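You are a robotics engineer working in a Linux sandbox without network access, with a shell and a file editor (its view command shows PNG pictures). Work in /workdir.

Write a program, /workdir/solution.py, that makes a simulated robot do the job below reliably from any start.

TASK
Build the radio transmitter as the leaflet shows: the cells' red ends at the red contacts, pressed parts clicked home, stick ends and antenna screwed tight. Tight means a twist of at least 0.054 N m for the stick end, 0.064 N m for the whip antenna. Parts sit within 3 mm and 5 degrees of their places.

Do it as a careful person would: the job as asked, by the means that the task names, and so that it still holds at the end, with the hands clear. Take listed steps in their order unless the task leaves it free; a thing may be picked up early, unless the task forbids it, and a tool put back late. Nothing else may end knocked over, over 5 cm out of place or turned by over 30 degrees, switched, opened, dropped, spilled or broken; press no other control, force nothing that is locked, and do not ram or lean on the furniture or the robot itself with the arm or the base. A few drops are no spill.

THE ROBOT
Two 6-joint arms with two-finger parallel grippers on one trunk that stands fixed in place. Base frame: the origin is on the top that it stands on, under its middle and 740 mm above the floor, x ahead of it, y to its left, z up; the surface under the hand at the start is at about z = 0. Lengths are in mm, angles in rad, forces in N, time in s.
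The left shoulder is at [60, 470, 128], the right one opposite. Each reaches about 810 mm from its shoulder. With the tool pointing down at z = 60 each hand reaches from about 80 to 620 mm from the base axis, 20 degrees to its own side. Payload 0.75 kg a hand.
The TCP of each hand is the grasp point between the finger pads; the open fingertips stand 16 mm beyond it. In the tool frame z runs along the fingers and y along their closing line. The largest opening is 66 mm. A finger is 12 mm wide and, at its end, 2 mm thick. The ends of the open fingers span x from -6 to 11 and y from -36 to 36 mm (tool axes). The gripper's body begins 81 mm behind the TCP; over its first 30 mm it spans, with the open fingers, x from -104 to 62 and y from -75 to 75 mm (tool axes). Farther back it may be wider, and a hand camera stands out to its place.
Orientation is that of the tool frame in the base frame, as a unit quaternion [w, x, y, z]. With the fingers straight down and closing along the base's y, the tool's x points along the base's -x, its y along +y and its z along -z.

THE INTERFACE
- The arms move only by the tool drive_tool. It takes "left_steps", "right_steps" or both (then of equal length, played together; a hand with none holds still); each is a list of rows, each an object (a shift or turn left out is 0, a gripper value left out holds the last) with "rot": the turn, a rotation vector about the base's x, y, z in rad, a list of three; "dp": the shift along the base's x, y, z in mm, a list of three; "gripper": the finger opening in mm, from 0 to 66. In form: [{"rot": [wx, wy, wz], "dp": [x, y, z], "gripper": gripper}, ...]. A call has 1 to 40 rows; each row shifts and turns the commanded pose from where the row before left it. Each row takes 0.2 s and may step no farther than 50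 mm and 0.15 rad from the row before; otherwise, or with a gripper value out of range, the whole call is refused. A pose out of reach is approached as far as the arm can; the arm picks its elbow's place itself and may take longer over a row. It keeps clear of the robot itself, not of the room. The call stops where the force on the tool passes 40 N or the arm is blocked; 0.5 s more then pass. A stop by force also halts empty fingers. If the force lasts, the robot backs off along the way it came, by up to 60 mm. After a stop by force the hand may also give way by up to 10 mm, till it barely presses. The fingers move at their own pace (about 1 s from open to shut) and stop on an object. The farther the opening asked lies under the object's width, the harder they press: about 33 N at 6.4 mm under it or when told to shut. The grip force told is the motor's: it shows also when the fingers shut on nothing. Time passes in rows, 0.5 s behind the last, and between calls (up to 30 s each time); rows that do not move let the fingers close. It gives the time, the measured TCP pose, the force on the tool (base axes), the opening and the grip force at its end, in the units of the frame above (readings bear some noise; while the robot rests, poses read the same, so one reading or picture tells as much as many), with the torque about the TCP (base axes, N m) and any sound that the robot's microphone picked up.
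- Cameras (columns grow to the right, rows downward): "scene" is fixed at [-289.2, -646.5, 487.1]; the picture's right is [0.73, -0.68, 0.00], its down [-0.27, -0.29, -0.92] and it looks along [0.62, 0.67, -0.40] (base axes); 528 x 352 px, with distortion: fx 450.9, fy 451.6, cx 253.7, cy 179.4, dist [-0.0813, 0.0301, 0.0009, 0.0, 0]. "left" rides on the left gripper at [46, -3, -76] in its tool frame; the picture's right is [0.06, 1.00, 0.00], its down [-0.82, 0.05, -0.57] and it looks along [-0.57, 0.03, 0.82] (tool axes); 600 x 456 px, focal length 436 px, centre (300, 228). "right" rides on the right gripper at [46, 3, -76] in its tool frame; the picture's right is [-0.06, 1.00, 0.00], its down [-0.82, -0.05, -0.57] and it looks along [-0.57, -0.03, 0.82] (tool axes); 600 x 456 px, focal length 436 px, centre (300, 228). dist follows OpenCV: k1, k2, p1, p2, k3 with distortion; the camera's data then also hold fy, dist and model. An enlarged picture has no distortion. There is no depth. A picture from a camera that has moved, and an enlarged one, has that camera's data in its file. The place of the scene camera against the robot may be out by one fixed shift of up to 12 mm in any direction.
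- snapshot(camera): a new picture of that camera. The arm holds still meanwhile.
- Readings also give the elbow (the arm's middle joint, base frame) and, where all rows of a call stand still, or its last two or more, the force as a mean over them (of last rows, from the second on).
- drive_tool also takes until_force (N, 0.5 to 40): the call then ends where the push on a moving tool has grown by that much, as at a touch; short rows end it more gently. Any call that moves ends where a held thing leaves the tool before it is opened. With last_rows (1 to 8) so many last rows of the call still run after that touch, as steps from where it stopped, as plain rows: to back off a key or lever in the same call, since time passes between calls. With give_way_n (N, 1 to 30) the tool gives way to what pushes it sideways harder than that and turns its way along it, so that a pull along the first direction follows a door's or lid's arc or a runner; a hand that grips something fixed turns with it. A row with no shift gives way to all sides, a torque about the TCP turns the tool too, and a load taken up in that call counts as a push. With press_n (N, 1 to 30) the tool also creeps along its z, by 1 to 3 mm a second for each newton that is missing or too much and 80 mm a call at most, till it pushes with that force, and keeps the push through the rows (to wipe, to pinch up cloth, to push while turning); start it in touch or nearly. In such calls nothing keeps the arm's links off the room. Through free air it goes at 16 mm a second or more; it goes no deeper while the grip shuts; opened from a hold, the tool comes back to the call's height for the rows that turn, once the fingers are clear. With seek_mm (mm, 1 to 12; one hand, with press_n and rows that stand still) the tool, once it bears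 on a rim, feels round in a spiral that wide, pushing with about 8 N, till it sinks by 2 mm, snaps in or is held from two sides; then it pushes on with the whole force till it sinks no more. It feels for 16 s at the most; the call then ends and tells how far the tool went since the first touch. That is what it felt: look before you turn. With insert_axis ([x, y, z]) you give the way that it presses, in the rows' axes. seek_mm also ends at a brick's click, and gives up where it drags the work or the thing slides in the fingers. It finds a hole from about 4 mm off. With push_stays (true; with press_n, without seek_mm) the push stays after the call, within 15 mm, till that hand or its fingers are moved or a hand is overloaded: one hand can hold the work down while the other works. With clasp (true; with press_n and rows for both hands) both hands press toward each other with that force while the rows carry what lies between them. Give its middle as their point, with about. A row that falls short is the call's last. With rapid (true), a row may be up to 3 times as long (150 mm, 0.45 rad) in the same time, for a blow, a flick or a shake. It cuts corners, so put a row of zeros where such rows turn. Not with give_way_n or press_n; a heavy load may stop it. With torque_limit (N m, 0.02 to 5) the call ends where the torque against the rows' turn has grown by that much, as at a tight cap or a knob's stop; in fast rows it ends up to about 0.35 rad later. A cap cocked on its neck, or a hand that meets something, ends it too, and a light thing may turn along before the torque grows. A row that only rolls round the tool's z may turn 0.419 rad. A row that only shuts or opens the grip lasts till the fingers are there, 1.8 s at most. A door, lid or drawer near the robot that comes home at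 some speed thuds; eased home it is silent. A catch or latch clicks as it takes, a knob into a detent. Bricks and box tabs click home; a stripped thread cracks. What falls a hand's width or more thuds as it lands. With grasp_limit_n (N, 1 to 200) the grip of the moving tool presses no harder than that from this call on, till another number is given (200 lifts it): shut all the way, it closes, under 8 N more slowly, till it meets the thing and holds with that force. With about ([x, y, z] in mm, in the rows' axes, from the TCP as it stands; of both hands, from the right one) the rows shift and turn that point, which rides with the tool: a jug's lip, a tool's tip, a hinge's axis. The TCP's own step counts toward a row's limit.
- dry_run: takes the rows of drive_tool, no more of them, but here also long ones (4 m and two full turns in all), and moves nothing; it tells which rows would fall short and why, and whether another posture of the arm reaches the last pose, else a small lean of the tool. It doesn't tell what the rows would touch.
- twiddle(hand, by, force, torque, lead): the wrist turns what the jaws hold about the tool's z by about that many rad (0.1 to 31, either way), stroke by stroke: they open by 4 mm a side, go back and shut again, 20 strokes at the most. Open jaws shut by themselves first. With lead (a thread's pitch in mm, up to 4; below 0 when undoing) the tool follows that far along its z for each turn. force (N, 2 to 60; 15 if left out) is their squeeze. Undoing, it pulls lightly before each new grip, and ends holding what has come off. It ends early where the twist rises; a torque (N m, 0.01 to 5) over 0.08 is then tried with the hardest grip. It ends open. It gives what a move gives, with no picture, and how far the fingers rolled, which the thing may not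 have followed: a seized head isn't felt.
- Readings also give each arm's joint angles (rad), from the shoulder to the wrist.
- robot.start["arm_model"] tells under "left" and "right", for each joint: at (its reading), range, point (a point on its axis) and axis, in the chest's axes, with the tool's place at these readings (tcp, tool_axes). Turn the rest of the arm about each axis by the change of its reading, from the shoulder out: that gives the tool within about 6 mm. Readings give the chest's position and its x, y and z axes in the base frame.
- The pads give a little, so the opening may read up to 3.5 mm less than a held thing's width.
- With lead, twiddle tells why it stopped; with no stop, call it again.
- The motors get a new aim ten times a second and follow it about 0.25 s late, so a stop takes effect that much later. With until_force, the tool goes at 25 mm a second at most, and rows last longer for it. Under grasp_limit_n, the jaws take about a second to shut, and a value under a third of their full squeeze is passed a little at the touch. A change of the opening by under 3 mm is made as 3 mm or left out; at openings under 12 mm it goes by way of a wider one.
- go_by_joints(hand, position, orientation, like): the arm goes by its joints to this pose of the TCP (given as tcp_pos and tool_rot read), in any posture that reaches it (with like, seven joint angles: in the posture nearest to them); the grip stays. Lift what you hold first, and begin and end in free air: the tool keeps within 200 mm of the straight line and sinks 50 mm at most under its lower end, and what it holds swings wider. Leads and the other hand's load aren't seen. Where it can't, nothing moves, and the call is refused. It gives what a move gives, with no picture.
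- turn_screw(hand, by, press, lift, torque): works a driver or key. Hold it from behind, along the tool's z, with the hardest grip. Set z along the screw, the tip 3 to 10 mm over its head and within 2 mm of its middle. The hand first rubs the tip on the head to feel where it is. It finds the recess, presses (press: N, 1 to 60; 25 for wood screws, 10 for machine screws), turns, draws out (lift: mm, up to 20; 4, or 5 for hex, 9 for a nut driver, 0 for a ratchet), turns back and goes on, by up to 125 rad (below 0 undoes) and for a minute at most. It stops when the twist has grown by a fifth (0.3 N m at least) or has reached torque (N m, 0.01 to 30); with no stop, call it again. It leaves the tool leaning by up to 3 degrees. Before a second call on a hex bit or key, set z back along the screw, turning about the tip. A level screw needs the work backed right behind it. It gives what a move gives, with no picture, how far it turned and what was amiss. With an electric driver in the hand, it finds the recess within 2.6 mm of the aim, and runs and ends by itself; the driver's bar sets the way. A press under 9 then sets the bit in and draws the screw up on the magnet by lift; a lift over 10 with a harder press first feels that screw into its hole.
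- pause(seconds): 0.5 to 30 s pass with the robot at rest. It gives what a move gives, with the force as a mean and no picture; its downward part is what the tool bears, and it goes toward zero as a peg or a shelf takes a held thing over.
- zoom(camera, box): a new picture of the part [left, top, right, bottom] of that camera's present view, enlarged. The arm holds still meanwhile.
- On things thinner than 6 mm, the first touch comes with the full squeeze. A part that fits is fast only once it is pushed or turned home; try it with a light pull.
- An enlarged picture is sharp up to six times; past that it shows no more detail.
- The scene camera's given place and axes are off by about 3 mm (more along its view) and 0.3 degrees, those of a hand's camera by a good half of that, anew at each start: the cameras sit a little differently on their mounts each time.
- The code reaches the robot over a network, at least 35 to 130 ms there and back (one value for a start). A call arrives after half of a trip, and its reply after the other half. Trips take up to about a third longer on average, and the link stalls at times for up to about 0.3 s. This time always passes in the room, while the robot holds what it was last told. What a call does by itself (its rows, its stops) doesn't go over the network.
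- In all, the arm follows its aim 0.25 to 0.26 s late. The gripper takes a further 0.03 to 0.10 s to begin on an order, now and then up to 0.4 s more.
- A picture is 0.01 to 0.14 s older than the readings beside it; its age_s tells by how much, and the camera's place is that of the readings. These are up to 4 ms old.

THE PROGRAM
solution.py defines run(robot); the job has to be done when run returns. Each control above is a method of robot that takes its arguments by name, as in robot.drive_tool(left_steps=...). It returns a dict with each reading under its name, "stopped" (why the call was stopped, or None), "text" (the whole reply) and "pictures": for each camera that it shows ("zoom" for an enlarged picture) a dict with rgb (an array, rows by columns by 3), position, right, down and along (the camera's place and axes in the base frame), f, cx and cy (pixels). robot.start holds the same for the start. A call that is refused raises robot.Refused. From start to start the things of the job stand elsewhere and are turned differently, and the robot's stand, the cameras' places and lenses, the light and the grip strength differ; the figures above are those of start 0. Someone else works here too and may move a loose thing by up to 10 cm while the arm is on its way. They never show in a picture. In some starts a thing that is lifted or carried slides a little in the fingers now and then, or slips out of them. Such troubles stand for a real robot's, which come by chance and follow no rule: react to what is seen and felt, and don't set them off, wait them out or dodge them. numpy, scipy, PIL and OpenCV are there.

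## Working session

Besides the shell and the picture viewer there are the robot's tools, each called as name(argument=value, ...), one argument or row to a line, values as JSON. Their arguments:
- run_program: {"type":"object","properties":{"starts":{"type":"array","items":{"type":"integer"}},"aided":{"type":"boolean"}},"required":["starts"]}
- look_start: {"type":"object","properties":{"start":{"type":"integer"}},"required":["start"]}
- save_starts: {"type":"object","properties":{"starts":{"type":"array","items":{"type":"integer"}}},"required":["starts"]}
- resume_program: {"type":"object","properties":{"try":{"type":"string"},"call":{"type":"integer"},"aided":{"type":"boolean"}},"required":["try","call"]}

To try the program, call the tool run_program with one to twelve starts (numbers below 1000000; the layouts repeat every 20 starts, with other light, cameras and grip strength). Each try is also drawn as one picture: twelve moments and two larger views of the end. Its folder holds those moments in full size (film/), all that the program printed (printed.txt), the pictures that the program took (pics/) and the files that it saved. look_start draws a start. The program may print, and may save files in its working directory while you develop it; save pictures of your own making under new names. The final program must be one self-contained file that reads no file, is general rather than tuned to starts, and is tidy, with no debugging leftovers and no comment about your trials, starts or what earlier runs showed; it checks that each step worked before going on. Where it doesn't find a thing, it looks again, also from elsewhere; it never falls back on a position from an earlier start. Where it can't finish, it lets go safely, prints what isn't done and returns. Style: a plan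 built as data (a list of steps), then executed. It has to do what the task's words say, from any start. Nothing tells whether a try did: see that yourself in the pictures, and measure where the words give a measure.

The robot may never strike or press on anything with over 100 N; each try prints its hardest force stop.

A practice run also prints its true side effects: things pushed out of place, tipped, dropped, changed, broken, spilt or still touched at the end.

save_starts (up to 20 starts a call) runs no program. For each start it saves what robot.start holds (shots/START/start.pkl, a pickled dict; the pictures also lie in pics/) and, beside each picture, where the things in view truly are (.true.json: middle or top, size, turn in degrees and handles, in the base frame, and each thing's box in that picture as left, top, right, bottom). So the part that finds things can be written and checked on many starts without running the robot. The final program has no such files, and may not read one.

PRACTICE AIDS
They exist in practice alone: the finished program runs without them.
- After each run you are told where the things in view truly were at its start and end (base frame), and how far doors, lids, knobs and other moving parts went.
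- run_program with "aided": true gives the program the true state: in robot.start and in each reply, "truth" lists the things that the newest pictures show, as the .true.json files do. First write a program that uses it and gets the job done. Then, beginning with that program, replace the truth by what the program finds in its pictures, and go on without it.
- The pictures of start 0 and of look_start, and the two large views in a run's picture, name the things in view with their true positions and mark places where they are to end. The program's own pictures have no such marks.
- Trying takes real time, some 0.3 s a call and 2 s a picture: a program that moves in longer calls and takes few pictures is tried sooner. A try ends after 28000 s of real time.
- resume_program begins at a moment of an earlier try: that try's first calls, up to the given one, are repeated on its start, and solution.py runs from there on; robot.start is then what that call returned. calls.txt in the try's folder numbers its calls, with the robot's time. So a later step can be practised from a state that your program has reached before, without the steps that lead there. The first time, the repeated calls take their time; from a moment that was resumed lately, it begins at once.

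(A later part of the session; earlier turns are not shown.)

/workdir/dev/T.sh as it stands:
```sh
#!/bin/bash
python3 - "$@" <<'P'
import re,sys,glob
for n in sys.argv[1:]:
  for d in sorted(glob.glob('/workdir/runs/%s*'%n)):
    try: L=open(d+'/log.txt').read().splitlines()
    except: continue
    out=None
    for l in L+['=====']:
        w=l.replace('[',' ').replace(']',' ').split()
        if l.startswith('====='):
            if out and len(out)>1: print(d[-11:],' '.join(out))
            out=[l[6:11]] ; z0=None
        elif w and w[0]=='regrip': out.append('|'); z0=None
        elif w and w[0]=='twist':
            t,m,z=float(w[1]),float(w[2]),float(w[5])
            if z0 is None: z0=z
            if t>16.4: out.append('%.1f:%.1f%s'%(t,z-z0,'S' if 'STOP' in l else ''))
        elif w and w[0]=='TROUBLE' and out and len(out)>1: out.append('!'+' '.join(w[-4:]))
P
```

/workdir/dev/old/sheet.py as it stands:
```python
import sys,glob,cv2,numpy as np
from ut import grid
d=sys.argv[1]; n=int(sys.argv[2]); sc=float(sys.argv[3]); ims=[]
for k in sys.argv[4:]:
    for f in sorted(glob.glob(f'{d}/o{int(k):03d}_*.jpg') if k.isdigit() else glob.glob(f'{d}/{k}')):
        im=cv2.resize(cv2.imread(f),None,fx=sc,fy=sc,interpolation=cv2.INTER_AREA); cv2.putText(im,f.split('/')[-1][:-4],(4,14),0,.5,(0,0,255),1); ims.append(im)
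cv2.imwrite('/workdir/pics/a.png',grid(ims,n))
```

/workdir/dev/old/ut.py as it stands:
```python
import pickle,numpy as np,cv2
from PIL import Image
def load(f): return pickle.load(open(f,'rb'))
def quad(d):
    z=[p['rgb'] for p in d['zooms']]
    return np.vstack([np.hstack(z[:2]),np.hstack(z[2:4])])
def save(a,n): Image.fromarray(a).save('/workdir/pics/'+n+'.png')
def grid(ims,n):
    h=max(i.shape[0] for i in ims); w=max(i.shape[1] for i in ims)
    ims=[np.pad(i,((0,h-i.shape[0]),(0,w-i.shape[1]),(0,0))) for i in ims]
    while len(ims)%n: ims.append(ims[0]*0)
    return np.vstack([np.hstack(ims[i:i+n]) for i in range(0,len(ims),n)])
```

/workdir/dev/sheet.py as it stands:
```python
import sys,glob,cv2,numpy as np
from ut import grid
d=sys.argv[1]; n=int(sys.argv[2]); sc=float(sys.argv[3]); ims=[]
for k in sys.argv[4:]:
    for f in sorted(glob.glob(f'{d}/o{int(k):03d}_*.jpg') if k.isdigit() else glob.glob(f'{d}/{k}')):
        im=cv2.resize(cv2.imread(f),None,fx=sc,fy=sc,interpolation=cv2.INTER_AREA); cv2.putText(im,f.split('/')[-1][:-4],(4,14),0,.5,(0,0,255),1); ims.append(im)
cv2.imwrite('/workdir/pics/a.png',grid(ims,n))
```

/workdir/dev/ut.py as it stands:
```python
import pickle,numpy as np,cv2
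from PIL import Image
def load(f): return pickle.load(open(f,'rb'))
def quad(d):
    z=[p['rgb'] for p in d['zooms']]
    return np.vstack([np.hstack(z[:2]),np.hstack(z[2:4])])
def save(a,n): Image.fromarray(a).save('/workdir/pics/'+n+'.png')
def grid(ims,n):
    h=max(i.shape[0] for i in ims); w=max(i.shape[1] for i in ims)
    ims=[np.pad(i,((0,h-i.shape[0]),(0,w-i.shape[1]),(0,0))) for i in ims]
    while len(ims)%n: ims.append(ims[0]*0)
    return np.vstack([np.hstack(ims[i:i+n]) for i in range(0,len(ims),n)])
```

run_program(
  starts=[54,55,56,57,58,59,60,65,67],
)

```text
start 54: the program ran to its end; ended at 982 s after 813 calls; force stops 0; side effects: none; picture: runs/040_start54/film.png
truly, at the start (base frame, mm): transmitter case middle [368.0, 73.0, 22.0], turned -165.0 degrees; red gimbal middle [452.0, -161.0, 28.0], turned -90.0 degrees; blue gimbal middle [348.0, -258.0, 28.0], turned -13.0 degrees; face plate middle [369.0, 321.0, 19.0], turned -101.0 degrees; screen middle [260.0, 422.0, 12.0], turned 56.0 degrees; radio module middle [238.0, 331.0, 14.0], turned -12.0 degrees; stick end middle [351.0, -130.0, 12.0], turned 84.0 degrees; trim knob middle [483.0, -266.0, 13.0], turned -79.0 degrees; round cell middle [220.0, -176.0, 9.0], turned 175.0 degrees; stick end middle [369.0, -199.0, 12.0], turned -111.0 degrees; trim knob middle [242.0, -320.0, 8.0], turned -140.0 degrees; round cell middle [222.0, -265.0, 9.0], turned -3.0 degrees; whip antenna middle [452.0, -307.0, 40.0], turned -90.0 degrees; face plate tray middle [334.0, 328.0, 7.0], turned -101.0 degrees; gimbal tray middle [382.0, -227.0, 8.0], turned -90.0 degrees; transmitter leaflet middle [626.0, 20.0, 133.0], turned -90.0 degrees
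truly, at the end (base frame, mm): transmitter case middle [235.0, -19.0, 22.0], turned -170.0 degrees; red gimbal middle [288.0, -31.0, 28.0], turned -170.0 degrees; blue gimbal middle [189.0, -48.0, 28.0], turned -170.0 degrees; face plate middle [235.0, -19.0, 36.0], turned -170.0 degrees; screen middle [229.0, 16.0, 39.0], turned 10.0 degrees; stick end middle [288.0, -31.0, 52.0], turned 168.0 degrees; trim knob middle [171.0, -85.0, 43.0], turned 106.0 degrees; stick end middle [189.0, -48.0, 52.0], turned 9.0 degrees; trim knob middle [317.0, -60.0, 43.0], turned -127.0 degrees; whip antenna middle [244.0, -72.0, 71.0], turned -167.0 degrees; face plate tray middle [332.0, 328.0, 7.0], turned -101.0 degrees; gimbal tray middle [378.0, -226.0, 8.0], turned -91.0 degrees
the transmitter is built

start 55: the program ran to its end; ended at 1001 s after 837 calls; force stops 0; side effects: none; picture: runs/040_start55/film.png
truly, at the start (base frame, mm): transmitter case middle [277.0, -3.0, 22.0], turned -86.0 degrees; red gimbal middle [390.0, -179.0, 28.0], turned -90.0 degrees; blue gimbal middle [390.0, -259.0, 28.0], turned -90.0 degrees; face plate middle [335.0, 242.0, 19.0], turned -99.0 degrees; screen middle [230.0, 305.0, 12.0], turned -99.0 degrees; radio module middle [165.0, 274.0, 9.0], turned 174.0 degrees; stick end middle [342.0, -163.0, 12.0], turned 69.0 degrees; trim knob middle [312.0, -178.0, 13.0], turned -124.0 degrees; round cell middle [167.0, -181.0, 9.0], turned -178.0 degrees; stick end middle [294.0, -232.0, 12.0], turned -48.0 degrees; trim knob middle [427.0, -292.0, 13.0], turned -153.0 degrees; round cell middle [176.0, -322.0, 9.0], turned 90.0 degrees; whip antenna middle [390.0, -325.0, 40.0], turned -90.0 degrees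; transmitter leaflet middle [558.0, 18.0, 133.0], turned -89.0 degrees; gimbal tray middle [320.0, -245.0, 8.0], turned -90.0 degrees; face plate tray middle [299.0, 248.0, 7.0], turned -99.0 degrees
truly, at the end (base frame, mm): transmitter case middle [230.0, -32.0, 22.0], turned -169.0 degrees; red gimbal middle [283.0, -42.0, 28.0], turned 11.0 degrees; blue gimbal middle [185.0, -61.0, 28.0], turned 102.0 degrees; face plate middle [230.0, -32.0, 36.0], turned -169.0 degrees; screen middle [224.0, 3.0, 39.0], turned -169.0 degrees; stick end middle [283.0, -42.0, 52.0], turned -168.0 degrees; trim knob middle [168.0, -99.0, 43.0], turned -160.0 degrees; stick end middle [185.0, -61.0, 52.0], turned 34.0 degrees; trim knob middle [313.0, -71.0, 43.0], turned -145.0 degrees; whip antenna middle [241.0, -85.0, 71.0], turned -170.0 degrees; face plate tray middle [299.0, 248.0, 7.0], turned -99.0 degrees; gimbal tray middle [317.0, -246.0, 8.0], turned -91.0 degrees
the transmitter is built

start 56: the program ran to its end; ended at 934 s after 811 calls; force stops 0; side effects: none; picture: runs/040_start56/film.png
truly, at the start (base frame, mm): transmitter case middle [359.0, 42.0, 22.0], turned 97.0 degrees; red gimbal middle [321.0, -276.0, 28.0], turned 18.0 degrees; blue gimbal middle [422.0, -212.0, 28.0], turned -90.0 degrees; face plate middle [385.0, 308.0, 19.0], turned -93.0 degrees; screen middle [274.0, 359.0, 12.0], turned -93.0 degrees; radio module middle [265.0, 286.0, 14.0], turned -62.0 degrees; stick end middle [322.0, -154.0, 11.0], turned -29.0 degrees; trim knob middle [216.0, -237.0, 8.0], turned 174.0 degrees; round cell middle [217.0, -169.0, 9.0], turned 86.0 degrees; stick end middle [352.0, -168.0, 16.0], turned -90.0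 degrees; trim knob middle [216.0, -102.0, 8.0], turned 98.0 degrees; round cell middle [283.0, -191.0, 17.0], turned -84.0 degrees; whip antenna middle [422.0, -278.0, 40.0], turned -90.0 degrees; gimbal tray middle [352.0, -198.0, 8.0], turned -90.0 degrees; face plate tray middle [349.0, 310.0, 7.0], turned -93.0 degrees; transmitter leaflet middle [602.0, 19.0, 133.0], turned -93.0 degrees
truly, at the end (base frame, mm): transmitter case middle [217.0, 0.0, 22.0], turned -170.0 degrees; red gimbal middle [270.0, -11.0, 28.0], turned 101.0 degrees; blue gimbal middle [172.0, -29.0, 28.0], turned 101.0 degrees; face plate middle [217.0, 0.0, 36.0], turned -170.0 degrees; screen middle [211.0, 35.0, 39.0], turned -170.0 degrees; stick end middle [270.0, -11.0, 52.0], turned 169.0 degrees; trim knob middle [154.0, -66.0, 43.0], turned 8.0 degrees; stick end middle [172.0, -29.0, 52.0], turned -56.0 degrees; trim knob middle [299.0, -40.0, 43.0], turned 90.0 degrees; whip antenna middle [227.0, -53.0, 71.0], turned -171.0 degrees; face plate tray middle [349.0, 310.0, 7.0], turned -93.0 degrees; gimbal tray middle [344.0, -205.0, 8.0], turned -90.0 degrees
set the case within reach: the case has moved
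the transmitter is built

start 57: the program ran to its end; ended at 1067 s after 869 calls; force stops 0; side effects: none; picture: runs/040_start57/film.png
truly, at the start (base frame, mm): transmitter case middle [267.0, 16.0, 22.0], turned -170.0 degrees; red gimbal middle [370.0, -179.0, 28.0], turned -90.0 degrees; blue gimbal middle [304.0, -265.0, 28.0], turned 28.0 degrees; face plate middle [332.0, 284.0, 19.0], turned -81.0 degrees; screen middle [213.0, 310.0, 12.0], turned -81.0 degrees; radio module middle [229.0, 187.0, 14.0], turned 46.0 degrees; stick end middle [306.0, -124.0, 6.0], turned -90.0 degrees; round cell middle [243.0, -184.0, 14.0], turned -146.0 degrees; stick end middle [300.0, -215.0, 16.0], turned -90.0 degrees; trim knob middle [408.0, -290.0, 13.0], turned 136.0 degrees; whip antenna middle [370.0, -325.0, 40.0], turned -90.0 degrees; gimbal tray middle [300.0, -245.0, 8.0], turned -90.0 degrees; transmitter leaflet middle [563.0, 71.0, 133.0], turned -89.0 degrees; face plate tray middle [297.0, 278.0, 7.0], turned -81.0 degrees
truly, at the end (base frame, mm): transmitter case middle [252.0, -19.0, 22.0], turned -178.0 degrees; red gimbal middle [302.0, -38.0, 28.0], turned 2.0 degrees; blue gimbal middle [202.0, -41.0, 28.0], turned 92.0 degrees; face plate middle [252.0, -19.0, 36.0], turned -178.0 degrees; screen middle [251.0, 17.0, 39.0], turned 1.0 degrees; stick end middle [306.0, -125.0, 6.0], turned -90.0 degrees; trim knob middle [327.0, -71.0, 43.0], turned 44.0 degrees; stick end middle [297.0, -217.0, 16.0], turned -90.0 degrees; trim knob middle [179.0, -76.0, 43.0], turned -111.0 degrees; whip antenna middle [367.0, -327.0, 40.0], turned -90.0 degrees; face plate tray middle [297.0, 278.0, 7.0], turned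 -81.0 degrees; gimbal tray middle [297.0, -246.0, 8.0], turned -90.0 degrees
second trim knob: the fingers missed the trim knob
first stick end: the fingers met something beside the stick end
first stick end: the fingers met something beside the stick end
first stick end: the fingers met something beside the stick end
first stick end: the fingers met something beside the stick end
first stick end: the fingers met something beside the stick end
first stick end: the fingers met something beside the stick end
not done: first stick end, second stick end, whip antenna

start 58: the program ran to its end; ended at 1115 s after 948 calls; force stops 0; side effects: none; picture: runs/040_start58/film.png
truly, at the start (base frame, mm): transmitter case middle [219.0, 1.0, 22.0], turned -31.0 degrees; red gimbal middle [301.0, -273.0, 28.0], turned 113.0 degrees; blue gimbal middle [384.0, -251.0, 28.0], turned -88.0 degrees; face plate middle [345.0, 298.0, 20.0], turned 173.0 degrees; screen middle [201.0, 286.0, 12.0], turned -89.0 degrees; radio module middle [189.0, 156.0, 14.0], turned 20.0 degrees; stick end middle [311.0, -162.0, 16.0], turned -88.0 degrees; trim knob middle [333.0, -327.0, 13.0], turned 75.0 degrees; round cell middle [167.0, -189.0, 9.0], turned 95.0 degrees; stick end middle [275.0, -212.0, 12.0], turned 24.0 degrees; trim knob middle [171.0, -362.0, 8.0], turned -111.0 degrees; round cell middle [209.0, -246.0, 19.0], turned 20.0 degrees; whip antenna middle [386.0, -317.0, 40.0], turned -88.0 degrees; transmitter leaflet middle [554.0, -27.0, 133.0], turned -91.0 degrees; face plate tray middle [280.0, 242.0, 7.0], turned -89.0 degrees; gimbal tray middle [313.0, -240.0, 8.0], turned -88.0 degrees
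truly, at the end (base frame, mm): transmitter case middle [255.0, -21.0, 22.0], turned 179.0 degrees; red gimbal middle [304.0, -42.0, 28.0], turned 178.0 degrees; blue gimbal middle [204.0, -40.0, 28.0], turned 89.0 degrees; face plate middle [255.0, -21.0, 36.0], turned 179.0 degrees; screen middle [255.0, 15.0, 39.0], turned -1.0 degrees; stick end middle [304.0, -42.0, 52.0], turned -88.0 degrees; trim knob middle [327.0, -77.0, 43.0], turned 90.0 degrees; stick end middle [332.0, -396.0, 6.0], turned 45.0 degrees; trim knob middle [179.0, -74.0, 43.0], turned 179.0 degrees; whip antenna middle [385.0, -319.0, 40.0], turned -87.0 degrees; face plate tray middle [280.0, 242.0, 7.0], turned -89.0 degrees; gimbal tray middle [311.0, -243.0, 8.0], turned -87.0 degrees
radio module: the radio module has slid too far in the fingers
first stick end: the stick end is not where it was put
second stick end: the stick end is not to be seen
second stick end: the stick end is not to be seen
second stick end: the stick end is not to be seen
second stick end: the stick end is not to be seen
second stick end: the stick end has moved
second stick end: the stick end is not to be seen
not done: second stick end, whip antenna

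start 59: the program ran to its end; ended at 984 s after 869 calls; force stops 0; side effects: none; picture: runs/040_start59/film.png
truly, at the start (base frame, mm): transmitter case middle [375.0, -8.0, 22.0], turned 164.0 degrees; red gimbal middle [415.0, -196.0, 28.0], turned -85.0 degrees; blue gimbal middle [422.0, -275.0, 28.0], turned -85.0 degrees; face plate middle [373.0, 226.0, 19.0], turned -99.0 degrees; screen middle [267.0, 288.0, 12.0], turned -99.0 degrees; radio module middle [254.0, 194.0, 14.0], turned -99.0 degrees; stick end middle [362.0, -194.0, 11.0], turned -101.0 degrees; trim knob middle [336.0, -302.0, 13.0], turned -35.0 degrees; round cell middle [240.0, -194.0, 18.0], turned 130.0 degrees; stick end middle [341.0, -225.0, 11.0], turned -55.0 degrees; trim knob middle [467.0, -352.0, 13.0], turned 163.0 degrees; round cell middle [272.0, -424.0, 9.0], turned -175.0 degrees; whip antenna middle [427.0, -341.0, 40.0], turned -85.0 degrees; gimbal tray middle [351.0, -267.0, 8.0], turned -85.0 degrees; face plate tray middle [337.0, 231.0, 7.0], turned -99.0 degrees; transmitter leaflet middle [606.0, -78.0, 133.0], turned -89.0 degrees
truly, at the end (base frame, mm): transmitter case middle [252.0, -22.0, 22.0], turned -179.0 degrees; red gimbal middle [302.0, -42.0, 28.0], turned -179.0 degrees; blue gimbal middle [202.0, -43.0, 28.0], turned 91.0 degrees; face plate middle [252.0, -22.0, 36.0], turned -179.0 degrees; screen middle [251.0, 14.0, 39.0], turned 1.0 degrees; stick end middle [362.0, -194.0, 11.0], turned -101.0 degrees; trim knob middle [326.0, -75.0, 43.0], turned 31.0 degrees; stick end middle [341.0, -225.0, 11.0], turned -55.0 degrees; trim knob middle [467.0, -352.0, 13.0], turned 163.0 degrees; whip antenna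 middle [427.0, -341.0, 40.0], turned -85.0 degrees; gimbal tray middle [351.0, -267.0, 8.0], turned -85.0 degrees; face plate tray middle [337.0, 231.0, 7.0], turned -99.0 degrees
blue gimbal: the blue gimbal slipped out of the fingers
blue gimbal: the blue gimbal has slid too far in the fingers
face plate: the face plate doesn't enter its seat
second trim knob: the trim knob is not to be seen
second trim knob: the trim knob is not to be seen
second trim knob: the trim knob is not to be seen
second trim knob: the trim knob is not to be seen
second trim knob: the trim knob is not to be seen
second trim knob: the trim knob is not to be seen
not done: second trim knob, first stick end, second stick end, whip antenna

start 60: the program ran to its end; ended at 1356 s after 1167 calls; force stops 0; side effects: none; picture: runs/040_start60/film.png
truly, at the start (base frame, mm): transmitter case middle [273.0, 32.0, 22.0], turned 84.0 degrees; red gimbal middle [395.0, -198.0, 28.0], turned -90.0 degrees; blue gimbal middle [318.0, -327.0, 28.0], turned 140.0 degrees; face plate middle [303.0, 302.0, 19.0], turned -74.0 degrees; screen middle [181.0, 314.0, 12.0], turned -74.0 degrees; radio module middle [225.0, 193.0, 14.0], turned 120.0 degrees; stick end middle [325.0, -185.0, 16.0], turned -90.0 degrees; trim knob middle [238.0, -260.0, 13.0], turned 175.0 degrees; round cell middle [169.0, -178.0, 9.0], turned 76.0 degrees; stick end middle [341.0, -229.0, 12.0], turned -171.0 degrees; trim knob middle [433.0, -356.0, 13.0], turned -27.0 degrees; round cell middle [166.0, -311.0, 9.0], turned -83.0 degrees; whip antenna middle [395.0, -344.0, 40.0], turned -90.0 degrees; gimbal tray middle [325.0, -263.0, 8.0], turned -90.0 degrees; transmitter leaflet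 middle [562.0, -17.0, 133.0], turned -90.0 degrees; face plate tray middle [268.0, 292.0, 7.0], turned -74.0 degrees
truly, at the end (base frame, mm): transmitter case middle [253.0, -28.0, 22.0], turned 87.0 degrees; red gimbal middle [230.0, -77.0, 28.0], turned 87.0 degrees; blue gimbal middle [235.0, 23.0, 28.0], turned -93.0 degrees; face plate middle [253.0, -28.0, 36.0], turned 87.0 degrees; screen middle [289.0, -29.0, 39.0], turned 87.0 degrees; stick end middle [233.0, 21.0, 54.0], turned -2.0 degrees; trim knob middle [196.0, -99.0, 43.0], turned -167.0 degrees; stick end middle [230.0, -77.0, 52.0], turned -94.0 degrees; trim knob middle [203.0, 49.0, 43.0], turned 145.0 degrees; whip antenna middle [393.0, -346.0, 40.0], turned -89.0 degrees; face plate tray middle [268.0, 292.0, 7.0], turned -74.0 degrees; gimbal tray middle [322.0, -267.0, 8.0], turned -89.0 degrees
first cell: the cell has moved
first cell: the cell doesn't click home
red gimbal: the red gimbal doesn't enter its seat
red gimbal: the red gimbal doesn't enter its seat
red gimbal: the red gimbal doesn't enter its seat
face plate: the face plate has slid too far in the fingers
second stick end: the stick end doesn't stand on its thread
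second stick end: the stick end has moved
second stick end: the stick end has moved
second stick end: the stick end has moved
second stick end: the stick end has moved
second stick end: the stick end has moved
not done: second stick end, whip antenna

start 65: the program ran to its end; ended at 952 s after 820 calls; force stops 0; side effects: none; picture: runs/040_start65/film.png
truly, at the start (base frame, mm): transmitter case middle [286.0, 13.0, 22.0], turned 88.0 degrees; red gimbal middle [240.0, -171.0, 28.0], turned 101.0 degrees; blue gimbal middle [313.0, -167.0, 28.0], turned 108.0 degrees; face plate middle [355.0, 318.0, 19.0], turned 95.0 degrees; radio module middle [268.0, 182.0, 14.0], turned 3.0 degrees; stick end middle [252.0, -268.0, 12.0], turned 120.0 degrees; trim knob middle [383.0, -209.0, 13.0], turned 41.0 degrees; round cell middle [170.0, -202.0, 9.0], turned -180.0 degrees; stick end middle [300.0, -285.0, 12.0], turned -114.0 degrees; trim knob middle [168.0, -336.0, 8.0], turned 150.0 degrees; round cell middle [170.0, -281.0, 9.0], turned -164.0 degrees; whip antenna middle [399.0, -174.0, 40.0], turned 0.0 degrees; transmitter leaflet middle [562.0, 16.0, 133.0], turned -87.0 degrees; gimbal tray middle [319.0, -244.0, 8.0], turned 0.0 degrees; face plate tray middle [280.0, 256.0, 7.0], turned -84.0 degrees
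truly, at the end (base frame, mm): transmitter case middle [242.0, -27.0, 22.0], turned 179.0 degrees; red gimbal middle [292.0, -47.0, 28.0], turned 89.0 degrees; blue gimbal middle [192.0, -46.0, 28.0], turned -180.0 degrees; face plate middle [242.0, -27.0, 36.0], turned 179.0 degrees; screen middle [242.0, 9.0, 39.0], turned 179.0 degrees; stick end middle [292.0, -47.0, 52.0], turned -115.0 degrees; trim knob middle [315.0, -82.0, 43.0], turned 138.0 degrees; stick end middle [192.0, -46.0, 52.0], turned -69.0 degrees; trim knob middle [167.0, -80.0, 43.0], turned 88.0 degrees; whip antenna middle [241.0, -81.0, 71.0], turned -84.0 degrees; face plate tray middle [280.0, 258.0, 7.0], turned -85.0 degrees; gimbal tray middle [317.0, -246.0, 8.0], turned 0.0 degrees
the transmitter is built

start 67: the program ran to its end; ended at 1001 s after 830 calls; force stops 0; side effects: none; picture: runs/040_start67/film.png
truly, at the start (base frame, mm): transmitter case middle [298.0, 8.0, 22.0], turned 177.0 degrees; red gimbal middle [392.0, -164.0, 28.0], turned 91.0 degrees; blue gimbal middle [411.0, -242.0, 28.0], turned -178.0 degrees; face plate middle [309.0, 299.0, 19.0], turned -76.0 degrees; screen middle [187.0, 316.0, 12.0], turned -76.0 degrees; radio module middle [211.0, 224.0, 14.0], turned -76.0 degrees; stick end middle [290.0, -112.0, 6.0], turned 102.0 degrees; trim knob middle [418.0, -290.0, 13.0], turned 84.0 degrees; round cell middle [168.0, -146.0, 9.0], turned 60.0 degrees; stick end middle [348.0, -161.0, 11.0], turned 3.0 degrees; trim knob middle [384.0, -373.0, 8.0], turned -125.0 degrees; whip antenna middle [390.0, -325.0, 40.0], turned -90.0 degrees; gimbal tray middle [320.0, -245.0, 8.0], turned -90.0 degrees; transmitter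 leaflet middle [561.0, 2.0, 133.0], turned -91.0 degrees; face plate tray middle [274.0, 290.0, 7.0], turned -76.0 degrees
truly, at the end (base frame, mm): transmitter case middle [250.0, -18.0, 22.0], turned 179.0 degrees; red gimbal middle [299.0, -39.0, 28.0], turned 89.0 degrees; blue gimbal middle [199.0, -37.0, 28.0], turned 0.0 degrees; face plate middle [250.0, -18.0, 36.0], turned 179.0 degrees; screen middle [250.0, 18.0, 39.0], turned -1.0 degrees; stick end middle [199.0, -37.0, 52.0], turned 22.0 degrees; trim knob middle [175.0, -71.0, 43.0], turned -92.0 degrees; stick end middle [299.0, -39.0, 52.0], turned 180.0 degrees; trim knob middle [323.0, -73.0, 43.0], turned -57.0 degrees; whip antenna middle [249.0, -72.0, 71.0], turned -176.0 degrees; face plate tray middle [274.0, 290.0, 7.0], turned -76.0 degrees; gimbal tray middle [318.0, -246.0, 8.0], turned -91.0 degrees
the transmitter is built
```

```bash
cd /workdir; dev/T.sh 040; awk '/===== second trim/,0' runs/040_start57/log.txt | grep -v "press" | cut -c1-210 | head -120
```

```text
040_start54 first | | | | 17.1:0.0 18.0:-0.0 18.8:-0.3 19.7:-2.2 20.6:-4.5
040_start54 secon | | | | 17.1:0.0 18.0:0.0 18.9:-0.2 19.8:-2.2 20.6:-4.2
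040_start54 whip  | | | | 17.1:0.0 18.0:0.0 18.7:-0.0S 18.7:-0.1S
040_start55 first | | | | 17.0:0.0 17.9:0.2 18.4:0.4S 18.6:0.3S
040_start55 secon | | | | 17.1:0.0 18.0:-0.1 18.9:-0.6 19.3:-1.2S 19.3:-1.4S
040_start55 whip  | | | | 17.1:0.0 18.0:-0.3 18.5:-0.1S 18.7:-0.2S
040_start56 first | | | | 17.0:0.0 17.9:0.4 18.8:-0.4 19.0:-0.5S 19.1:-0.6S
040_start56 secon | | | | 17.1:0.0 18.0:-0.2 18.5:-0.3S 18.6:-0.4S
040_start56 whip  | | | | 17.1:0.0 18.0:-0.3 18.7:-0.3S 18.8:-0.3S
040_start58 first | | | | 17.0:0.0 17.9:-0.0 18.6:-0.1S 18.8:-0.2S
040_start60 first | | | | 17.0:0.0 17.9:0.1 18.8:-0.3 19.7:-1.3 20.6:-3.8
040_start65 first | | | | 17.0:0.0 17.9:-0.1 18.4:-0.2S 18.5:-0.3S
040_start65 secon | | | | 17.1:0.0 18.0:-0.2 18.7:-0.3S 18.8:-0.7S
040_start65 whip  | | | | 17.1:0.0 18.0:0.1 18.7:-0.1S 18.8:-0.2S
040_start67 first | | | | 17.1:0.0 18.0:0.0 18.9:-0.2 19.8:-1.7 20.6:-4.5
040_start67 secon | | | | 17.0:0.0 17.9:-0.4 18.6:-0.5S 18.7:-0.6S
040_start67 whip  | | | | 17.1:0.0 18.0:-0.2 18.8:-0.4 19.7:-1.6 20.6:-3.9
===== second trim knob real 1181 cpu 44 sim 773.4 MB 342
STATE 11 call 638
candidates 0.0 [(0.9, 0.0, array([ 409., -292.])), (0.7, 0.0, array([ 367., -327.])), (0.86, 8.5, array([ 408., -292.])), (0.68, 8.5, array([ 367., -327.]))]
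inspect trim knob 0.0 [ 409.23 -291.83    3.  ] [0.75 0.09 0.75 0.64 0.05 0.64] 0.75 132 [ 408.32 -292.96    5.48] [ 0.   -0.01  0.78]
      pic 75
   painted [1.]
choose 0.03 17 [ 0.  3. 20.] [-0. -1.  0.] [ 0.38 -0.92  0.  ] pick alone 0.13
hover [7. 7.] 0.53 147 [-0.18  0.17  0.49  0.44  0.25  0.38] [ 408.14 -292.79    5.98] [0.44 0.23 1.16]
      pic 76
   down 15 [-0.92 -0.8   0.61 -0.35 -0.14 -0.2 ] [1.3 0.6 3.4] 0.9
   down 5 [ 0.33 -0.41 -0.64 -0.33 -0.2  -0.22] [1.  1.4 2.2] 0.0
   down 0 [ 0.51 -0.22 -0.41 -0.32 -0.22 -0.21] [1.3 1.  3.5] 1.0
gripped 18.7 17 [-2.7 -0.7  4.1]
TROUBLE second trim knob the fingers missed the trim knob
case? right 0.68 0.91 199 [253.66 -20.05   1.1 ] -179.29
candidates 0.0 [(0.91, 0.0, array([ 406., -293.])), (0.68, 0.0, array([ 363., -330.])), (0.87, 8.5, array([ 406., -293.])), (0.68, 8.5, array([ 363., -330.]))]
inspect trim knob 0.0 [ 406.15 -292.85    3.  ] [0.63 0.16 0.63 0.56 0.12 0.56 0.5  0.51 0.1  0.06 0.5  0.49] 0.63 112 [ 406.14 -293.39    5.36] [0.01 0.01 0.28]
      pic 77
   painted [1.]
choose -0.22 17 [-4.85 -4.85 18.76] [0.69 0.69 0.25] [ 0.38 -0.92  0.  ] pick alone -0.24
hover [1.2 7. ] 0.64 154 [ 0.15 -0.18  0.47 -0.2   0.23 -0.28] [ 406.29 -293.56    5.84] [-0.19  0.24  0.  ]
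      pic 78
   down 22 [ 0.98 -0.46  0.35  0.21  0.32 -0.04] [0.9 0.4 3.1] 0.6
   down 13 [ 0.19 -0.85 -0.8   0.29  0.39 -0.48] [1.6 0.4 2.4] 0.0
   down 7 [ 0.54 -0.49  0.17  0.22  0.31 -0.5 ] [ 1.3 -0.3  3.4] 0.3
   down 3 [-0.3   0.72 -0.33  0.13  0.31 -0.32] [1.7 0.  3.6] 0.2
   down 0 [ 0.17  0.88  1.6   0.18  0.15 -0.29] [-0.2 -0.9  7.6] 4.2
gripped 15.6 17 [ 1.  -1.1  8.2]
in hand 0.66 161 [ 0.55  0.36 -0.68  0.32 -0.41 -0.05] [ 1.46  0.41 20.56] 15.6
      pic 79
sight [0.8] 95 [ 0.73 -0.04 -0.26  0.01 -0.02 -0.05]
      pic 80
   down 29 [ 0.11  0.55  1.07 -0.15 -0.23  0.21] [-0.2  0.8  3.4] 0.0
   down 21 [ 0.59  0.26  0.42 -0.16 -0.25  0.17] [0.4 1.8 3.4] 0.0
   down 15 [ 0.82  0.1   0.83 -0.18 -0.21  0.06] [0.8 1.3 3.5] 0.1
in hand 0.66 163 [ 0.04  0.03 -0.23 -0.05 -0.27 -0.05] [ 1.51  0.44 20.33] 15.6
      pic 81
sight [0.77] 86 [-0.07  0.07 -0.49  0.03 -0.06  0.  ]
      pic 82
   aim [ -0.63   0.08 -16.18   0.2    0.36   0.  ]
   down 12.5 [ 1.05  0.44  0.22 -0.21 -0.44 -0.06] [1.  0.4 2.6] 0.0
   down 11.6 [ 0.98  0.36  0.03 -0.21 -0.46 -0.1 ] [0.7 0.8 3.3] 0.0
   down 10.8 [ 0.57 -0.81 -0.4  -0.36 -0.41 -0.13] [1.5 1.6 3. ] 0.0
   down 10.2 [ 0.48 -0.9   0.03 -0.39 -0.4  -0.13] [0.9 1.4 3.1] 0.0
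   down 9.7 [ 0.03 -0.59  0.36 -0.36 -0.43 -0.05] [1.1 1.5 2.5] 0.0
   down 8.5 [-0.09 -0.15  1.17 -0.21 -0.42 -0.16] [0.8 1.3 2.9] 0.0
   down 6.5 [ 0.22  0.35  0.43 -0.29 -0.42 -0.12] [1.3 1.1 2.8] 0.0
   SAID right heard: snap
sight [0.86] 119 [-0.15 -0.97 -0.34  0.03 -0.02  0.3 ]
      pic 83
set 0.72 180 [-0.2   0.2   0.09  0.54  0.34 -0.06]
      pic 84
===== first stick end real 1274 cpu 48 sim 857.5 MB 342
STATE 12 call 705
candidates 0.0 [(1.12, 0.0, array([ 297., -215.])), (1.01, 0.0, array([536.,  -4.])), (1.19, 6, array([ 306., -126.]))]
inspect stick end 6 [ 305.95 -126.09    3.  ] [0.81 0.33 0.52 0.15 0.81 0.75 0.27 0.49 0.08 0.75] 0.81 100 [ 306.94 -127.19    3.  ] [ 0.    0.   -0.29]
      pic 85
   painted [1.]
      pic 86
      pic 87
ends [0.036, 0.153] [ 306.78 -127.41    0.17] -0.29
lean grasp -8.83 -0.06
spot 0.71 [ 330. -270.    0.]
hover [7.  1.2] 0.88 100 [-0.49  1.6   0.    0.    0.   -0.2 ] [ 306.29 -125.81    0.17] [  0.     0.   179.53]
      pic 88
   down 22 [ 0.5  -0.13  1.24  0.05 -0.38  0.04] [0.8 0.7 3.4] 0.0
   down 13 [-0.84 -0.6  -0.28  0.04 -0.37  0.05] [0.6 1.5 3.4] 0.0
   down 7 [-0.57  0.08  1.15 -0.02 -0.31  0.06] [-0.6 -0.1  6.2] 2.8
   down 3 [-0.59  0.71  5.02  0.11 -0.43  0.14] [-0.9 -1.3 18.9] 15.5
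TROUBLE first stick end the fingers met something beside the stick end
case? right 0.64 0.9 200 [253.36 -20.75   0.84] -178.84
candidates 0.0 [(1.15, 0.0, array([ 297., -220.])), (1.0, 0.0, array([536.,  -4.])), (1.21, 6, array([ 306., -125.]))]
inspect stick end 6 [ 305.64 -125.27    3.  ] [ 0.88  0.01  0.55  0.11  0.87  0.82 -0.05  0.36  0.11  0.81] 0.88 100 [ 306.71 -127.25    3.  ] [ 0.    0.   -0.39]
      pic 89
   painted [1.]
      pic 90
      pic 91
ends [0.036, 0.197] [ 306.44 -126.41    0.32] -0.39
lean grasp -8.37 -0.06
spot 0.71 [ 330. -270.    0.]
hover [7.  1.2] 0.87 100 [-0.2   0.5   0.    0.    0.   -0.05] [ 306.25 -125.9     0.32] [  0.     0.   179.57]
      pic 92
   down 22 [-0.55  0.7   0.59 -0.11 -0.19  0.  ] [1.2 0.4 2.5] 0.0
   down 13 [-1.33 -0.26  0.24 -0.18 -0.14  0.01] [0.6 1.6 3.5] 0.1
   down 7 [-0.82  0.15  0.9  -0.12 -0.19  0.11] [-0.7  0.6  8.9] 5.5
   down 3 [-0.88  0.55  4.88 -0.05 -0.26  0.18] [-2.8 -2.2 17.8] 14.4
TROUBLE first stick end the fingers met something beside the stick end
case? right 0.68 0.88 195 [253.45 -20.87   1.08] -178.88
candidates 0.0 [(1.16, 0.0, array([ 297., -215.])), (1.02, 0.0, array([535.,  -5.])), (1.25, 6, array([ 306., -126.]))]
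inspect stick end 6 [ 306.06 -125.63    3.  ] [0.85 0.14 0.46 0.18 0.84 0.79 0.08 0.5  0.16 0.78] 0.85 100 [ 306.91 -126.98    3.  ] [ 0.    0.   -0.41]
      pic 93
   painted [1.]
      pic 94
      pic 95
ends [0.036, 0.189] [ 306.73 -126.3     0.39] -0.41
lean grasp -8.4 -0.06
spot 0.71 [ 330. -270.    0.]
hover [7.  1.2] 0.85 100 [-0.4   0.6   0.    0.    0.    0.01] [ 306.34 -125.7     0.39] [  0.     0.   179.61]
      pic 96
   down 22 [ 1.67 -0.44  1.01  0.05 -0.32 -0.47] [0.5 0.3 2.3] 0.0
   down 13 [ 0.34 -0.15 -0.87  0.   -0.28 -0.35] [1.3 0.9 3. ] 0.0
   down 7 [ 0.2   0.22  0.8   0.04 -0.29 -0.44] [0.4 0.6 8.3] 4.9
   down 3 [ 0.25  0.54  4.78  0.12 -0.34 -0.42] [-0.6 -0.9 16.1] 12.7
TROUBLE first stick end the fingers met something beside the stick end
case? right 0.67 0.91 197 [253.24 -20.78   1.09] -178.86
candidates 0.0 [(1.1, 0.0, array([ 296., -215.])), (1.03, 0.0, array([536.,  -6.])), (1.25, 6, array([ 306., -126.]))]
inspect stick end 6 [ 305.97 -125.76    3.  ] [0.92 0.23 0.4  0.23 0.93 0.86 0.17 0.42 0.15 0.87] 0.93 100 [ 306.76 -127.07    3.  ] [ 0.    0.   -0.33]
      pic 97
   painted [1.]
      pic 98
      pic 99
ends [0.037, 0.192] [ 306.57 -126.26    0.36] -0.33
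lean grasp -7.66 -0.06
spot 0.71 [ 330. -270.    0.]
hover [7.  1.2] 0.66 100 [-0.51 -0.9   0.    0.    0.   -0.03] [ 306.06 -127.16    0.36] [  0.     0.   179.65]
      pic 100
   down 22 [ 0.89 -0.29  0.16  0.14 -0.43  0.29] [0.  1.4 4. ] 0.6
   down 13 [ 2.06  0.28 -0.74  0.11 -0.13  0.03] [1.2 1.  1.7] 0.0
   down 7 [ 1.   -1.23  1.13  0.12 -0.14  0.03] [0.8 0.7 5.1] 2.1
   down 3 [ 1.1  -0.76  4.99  0.26 -0.23 -0.01] [-0.7 -1.1 17.4] 14.4
```

```bash
cd /workdir/dev; ls ../runs/040_start57/c*.png | tail -12; python3 sheet.py ../runs/040_start57 3 0.8 75 85 86 87 88 76
```

```text
../runs/040_start57/c113.png
../runs/040_start57/c122.png
../runs/040_start57/c130.png
../runs/040_start57/c139.png
../runs/040_start57/c147.png
../runs/040_start57/c156.png
../runs/040_start57/c164.png
../runs/040_start57/c175.png
../runs/040_start57/c186.png
../runs/040_start57/c197.png
../runs/040_start57/c208.png
../runs/040_start57/c219.png
```

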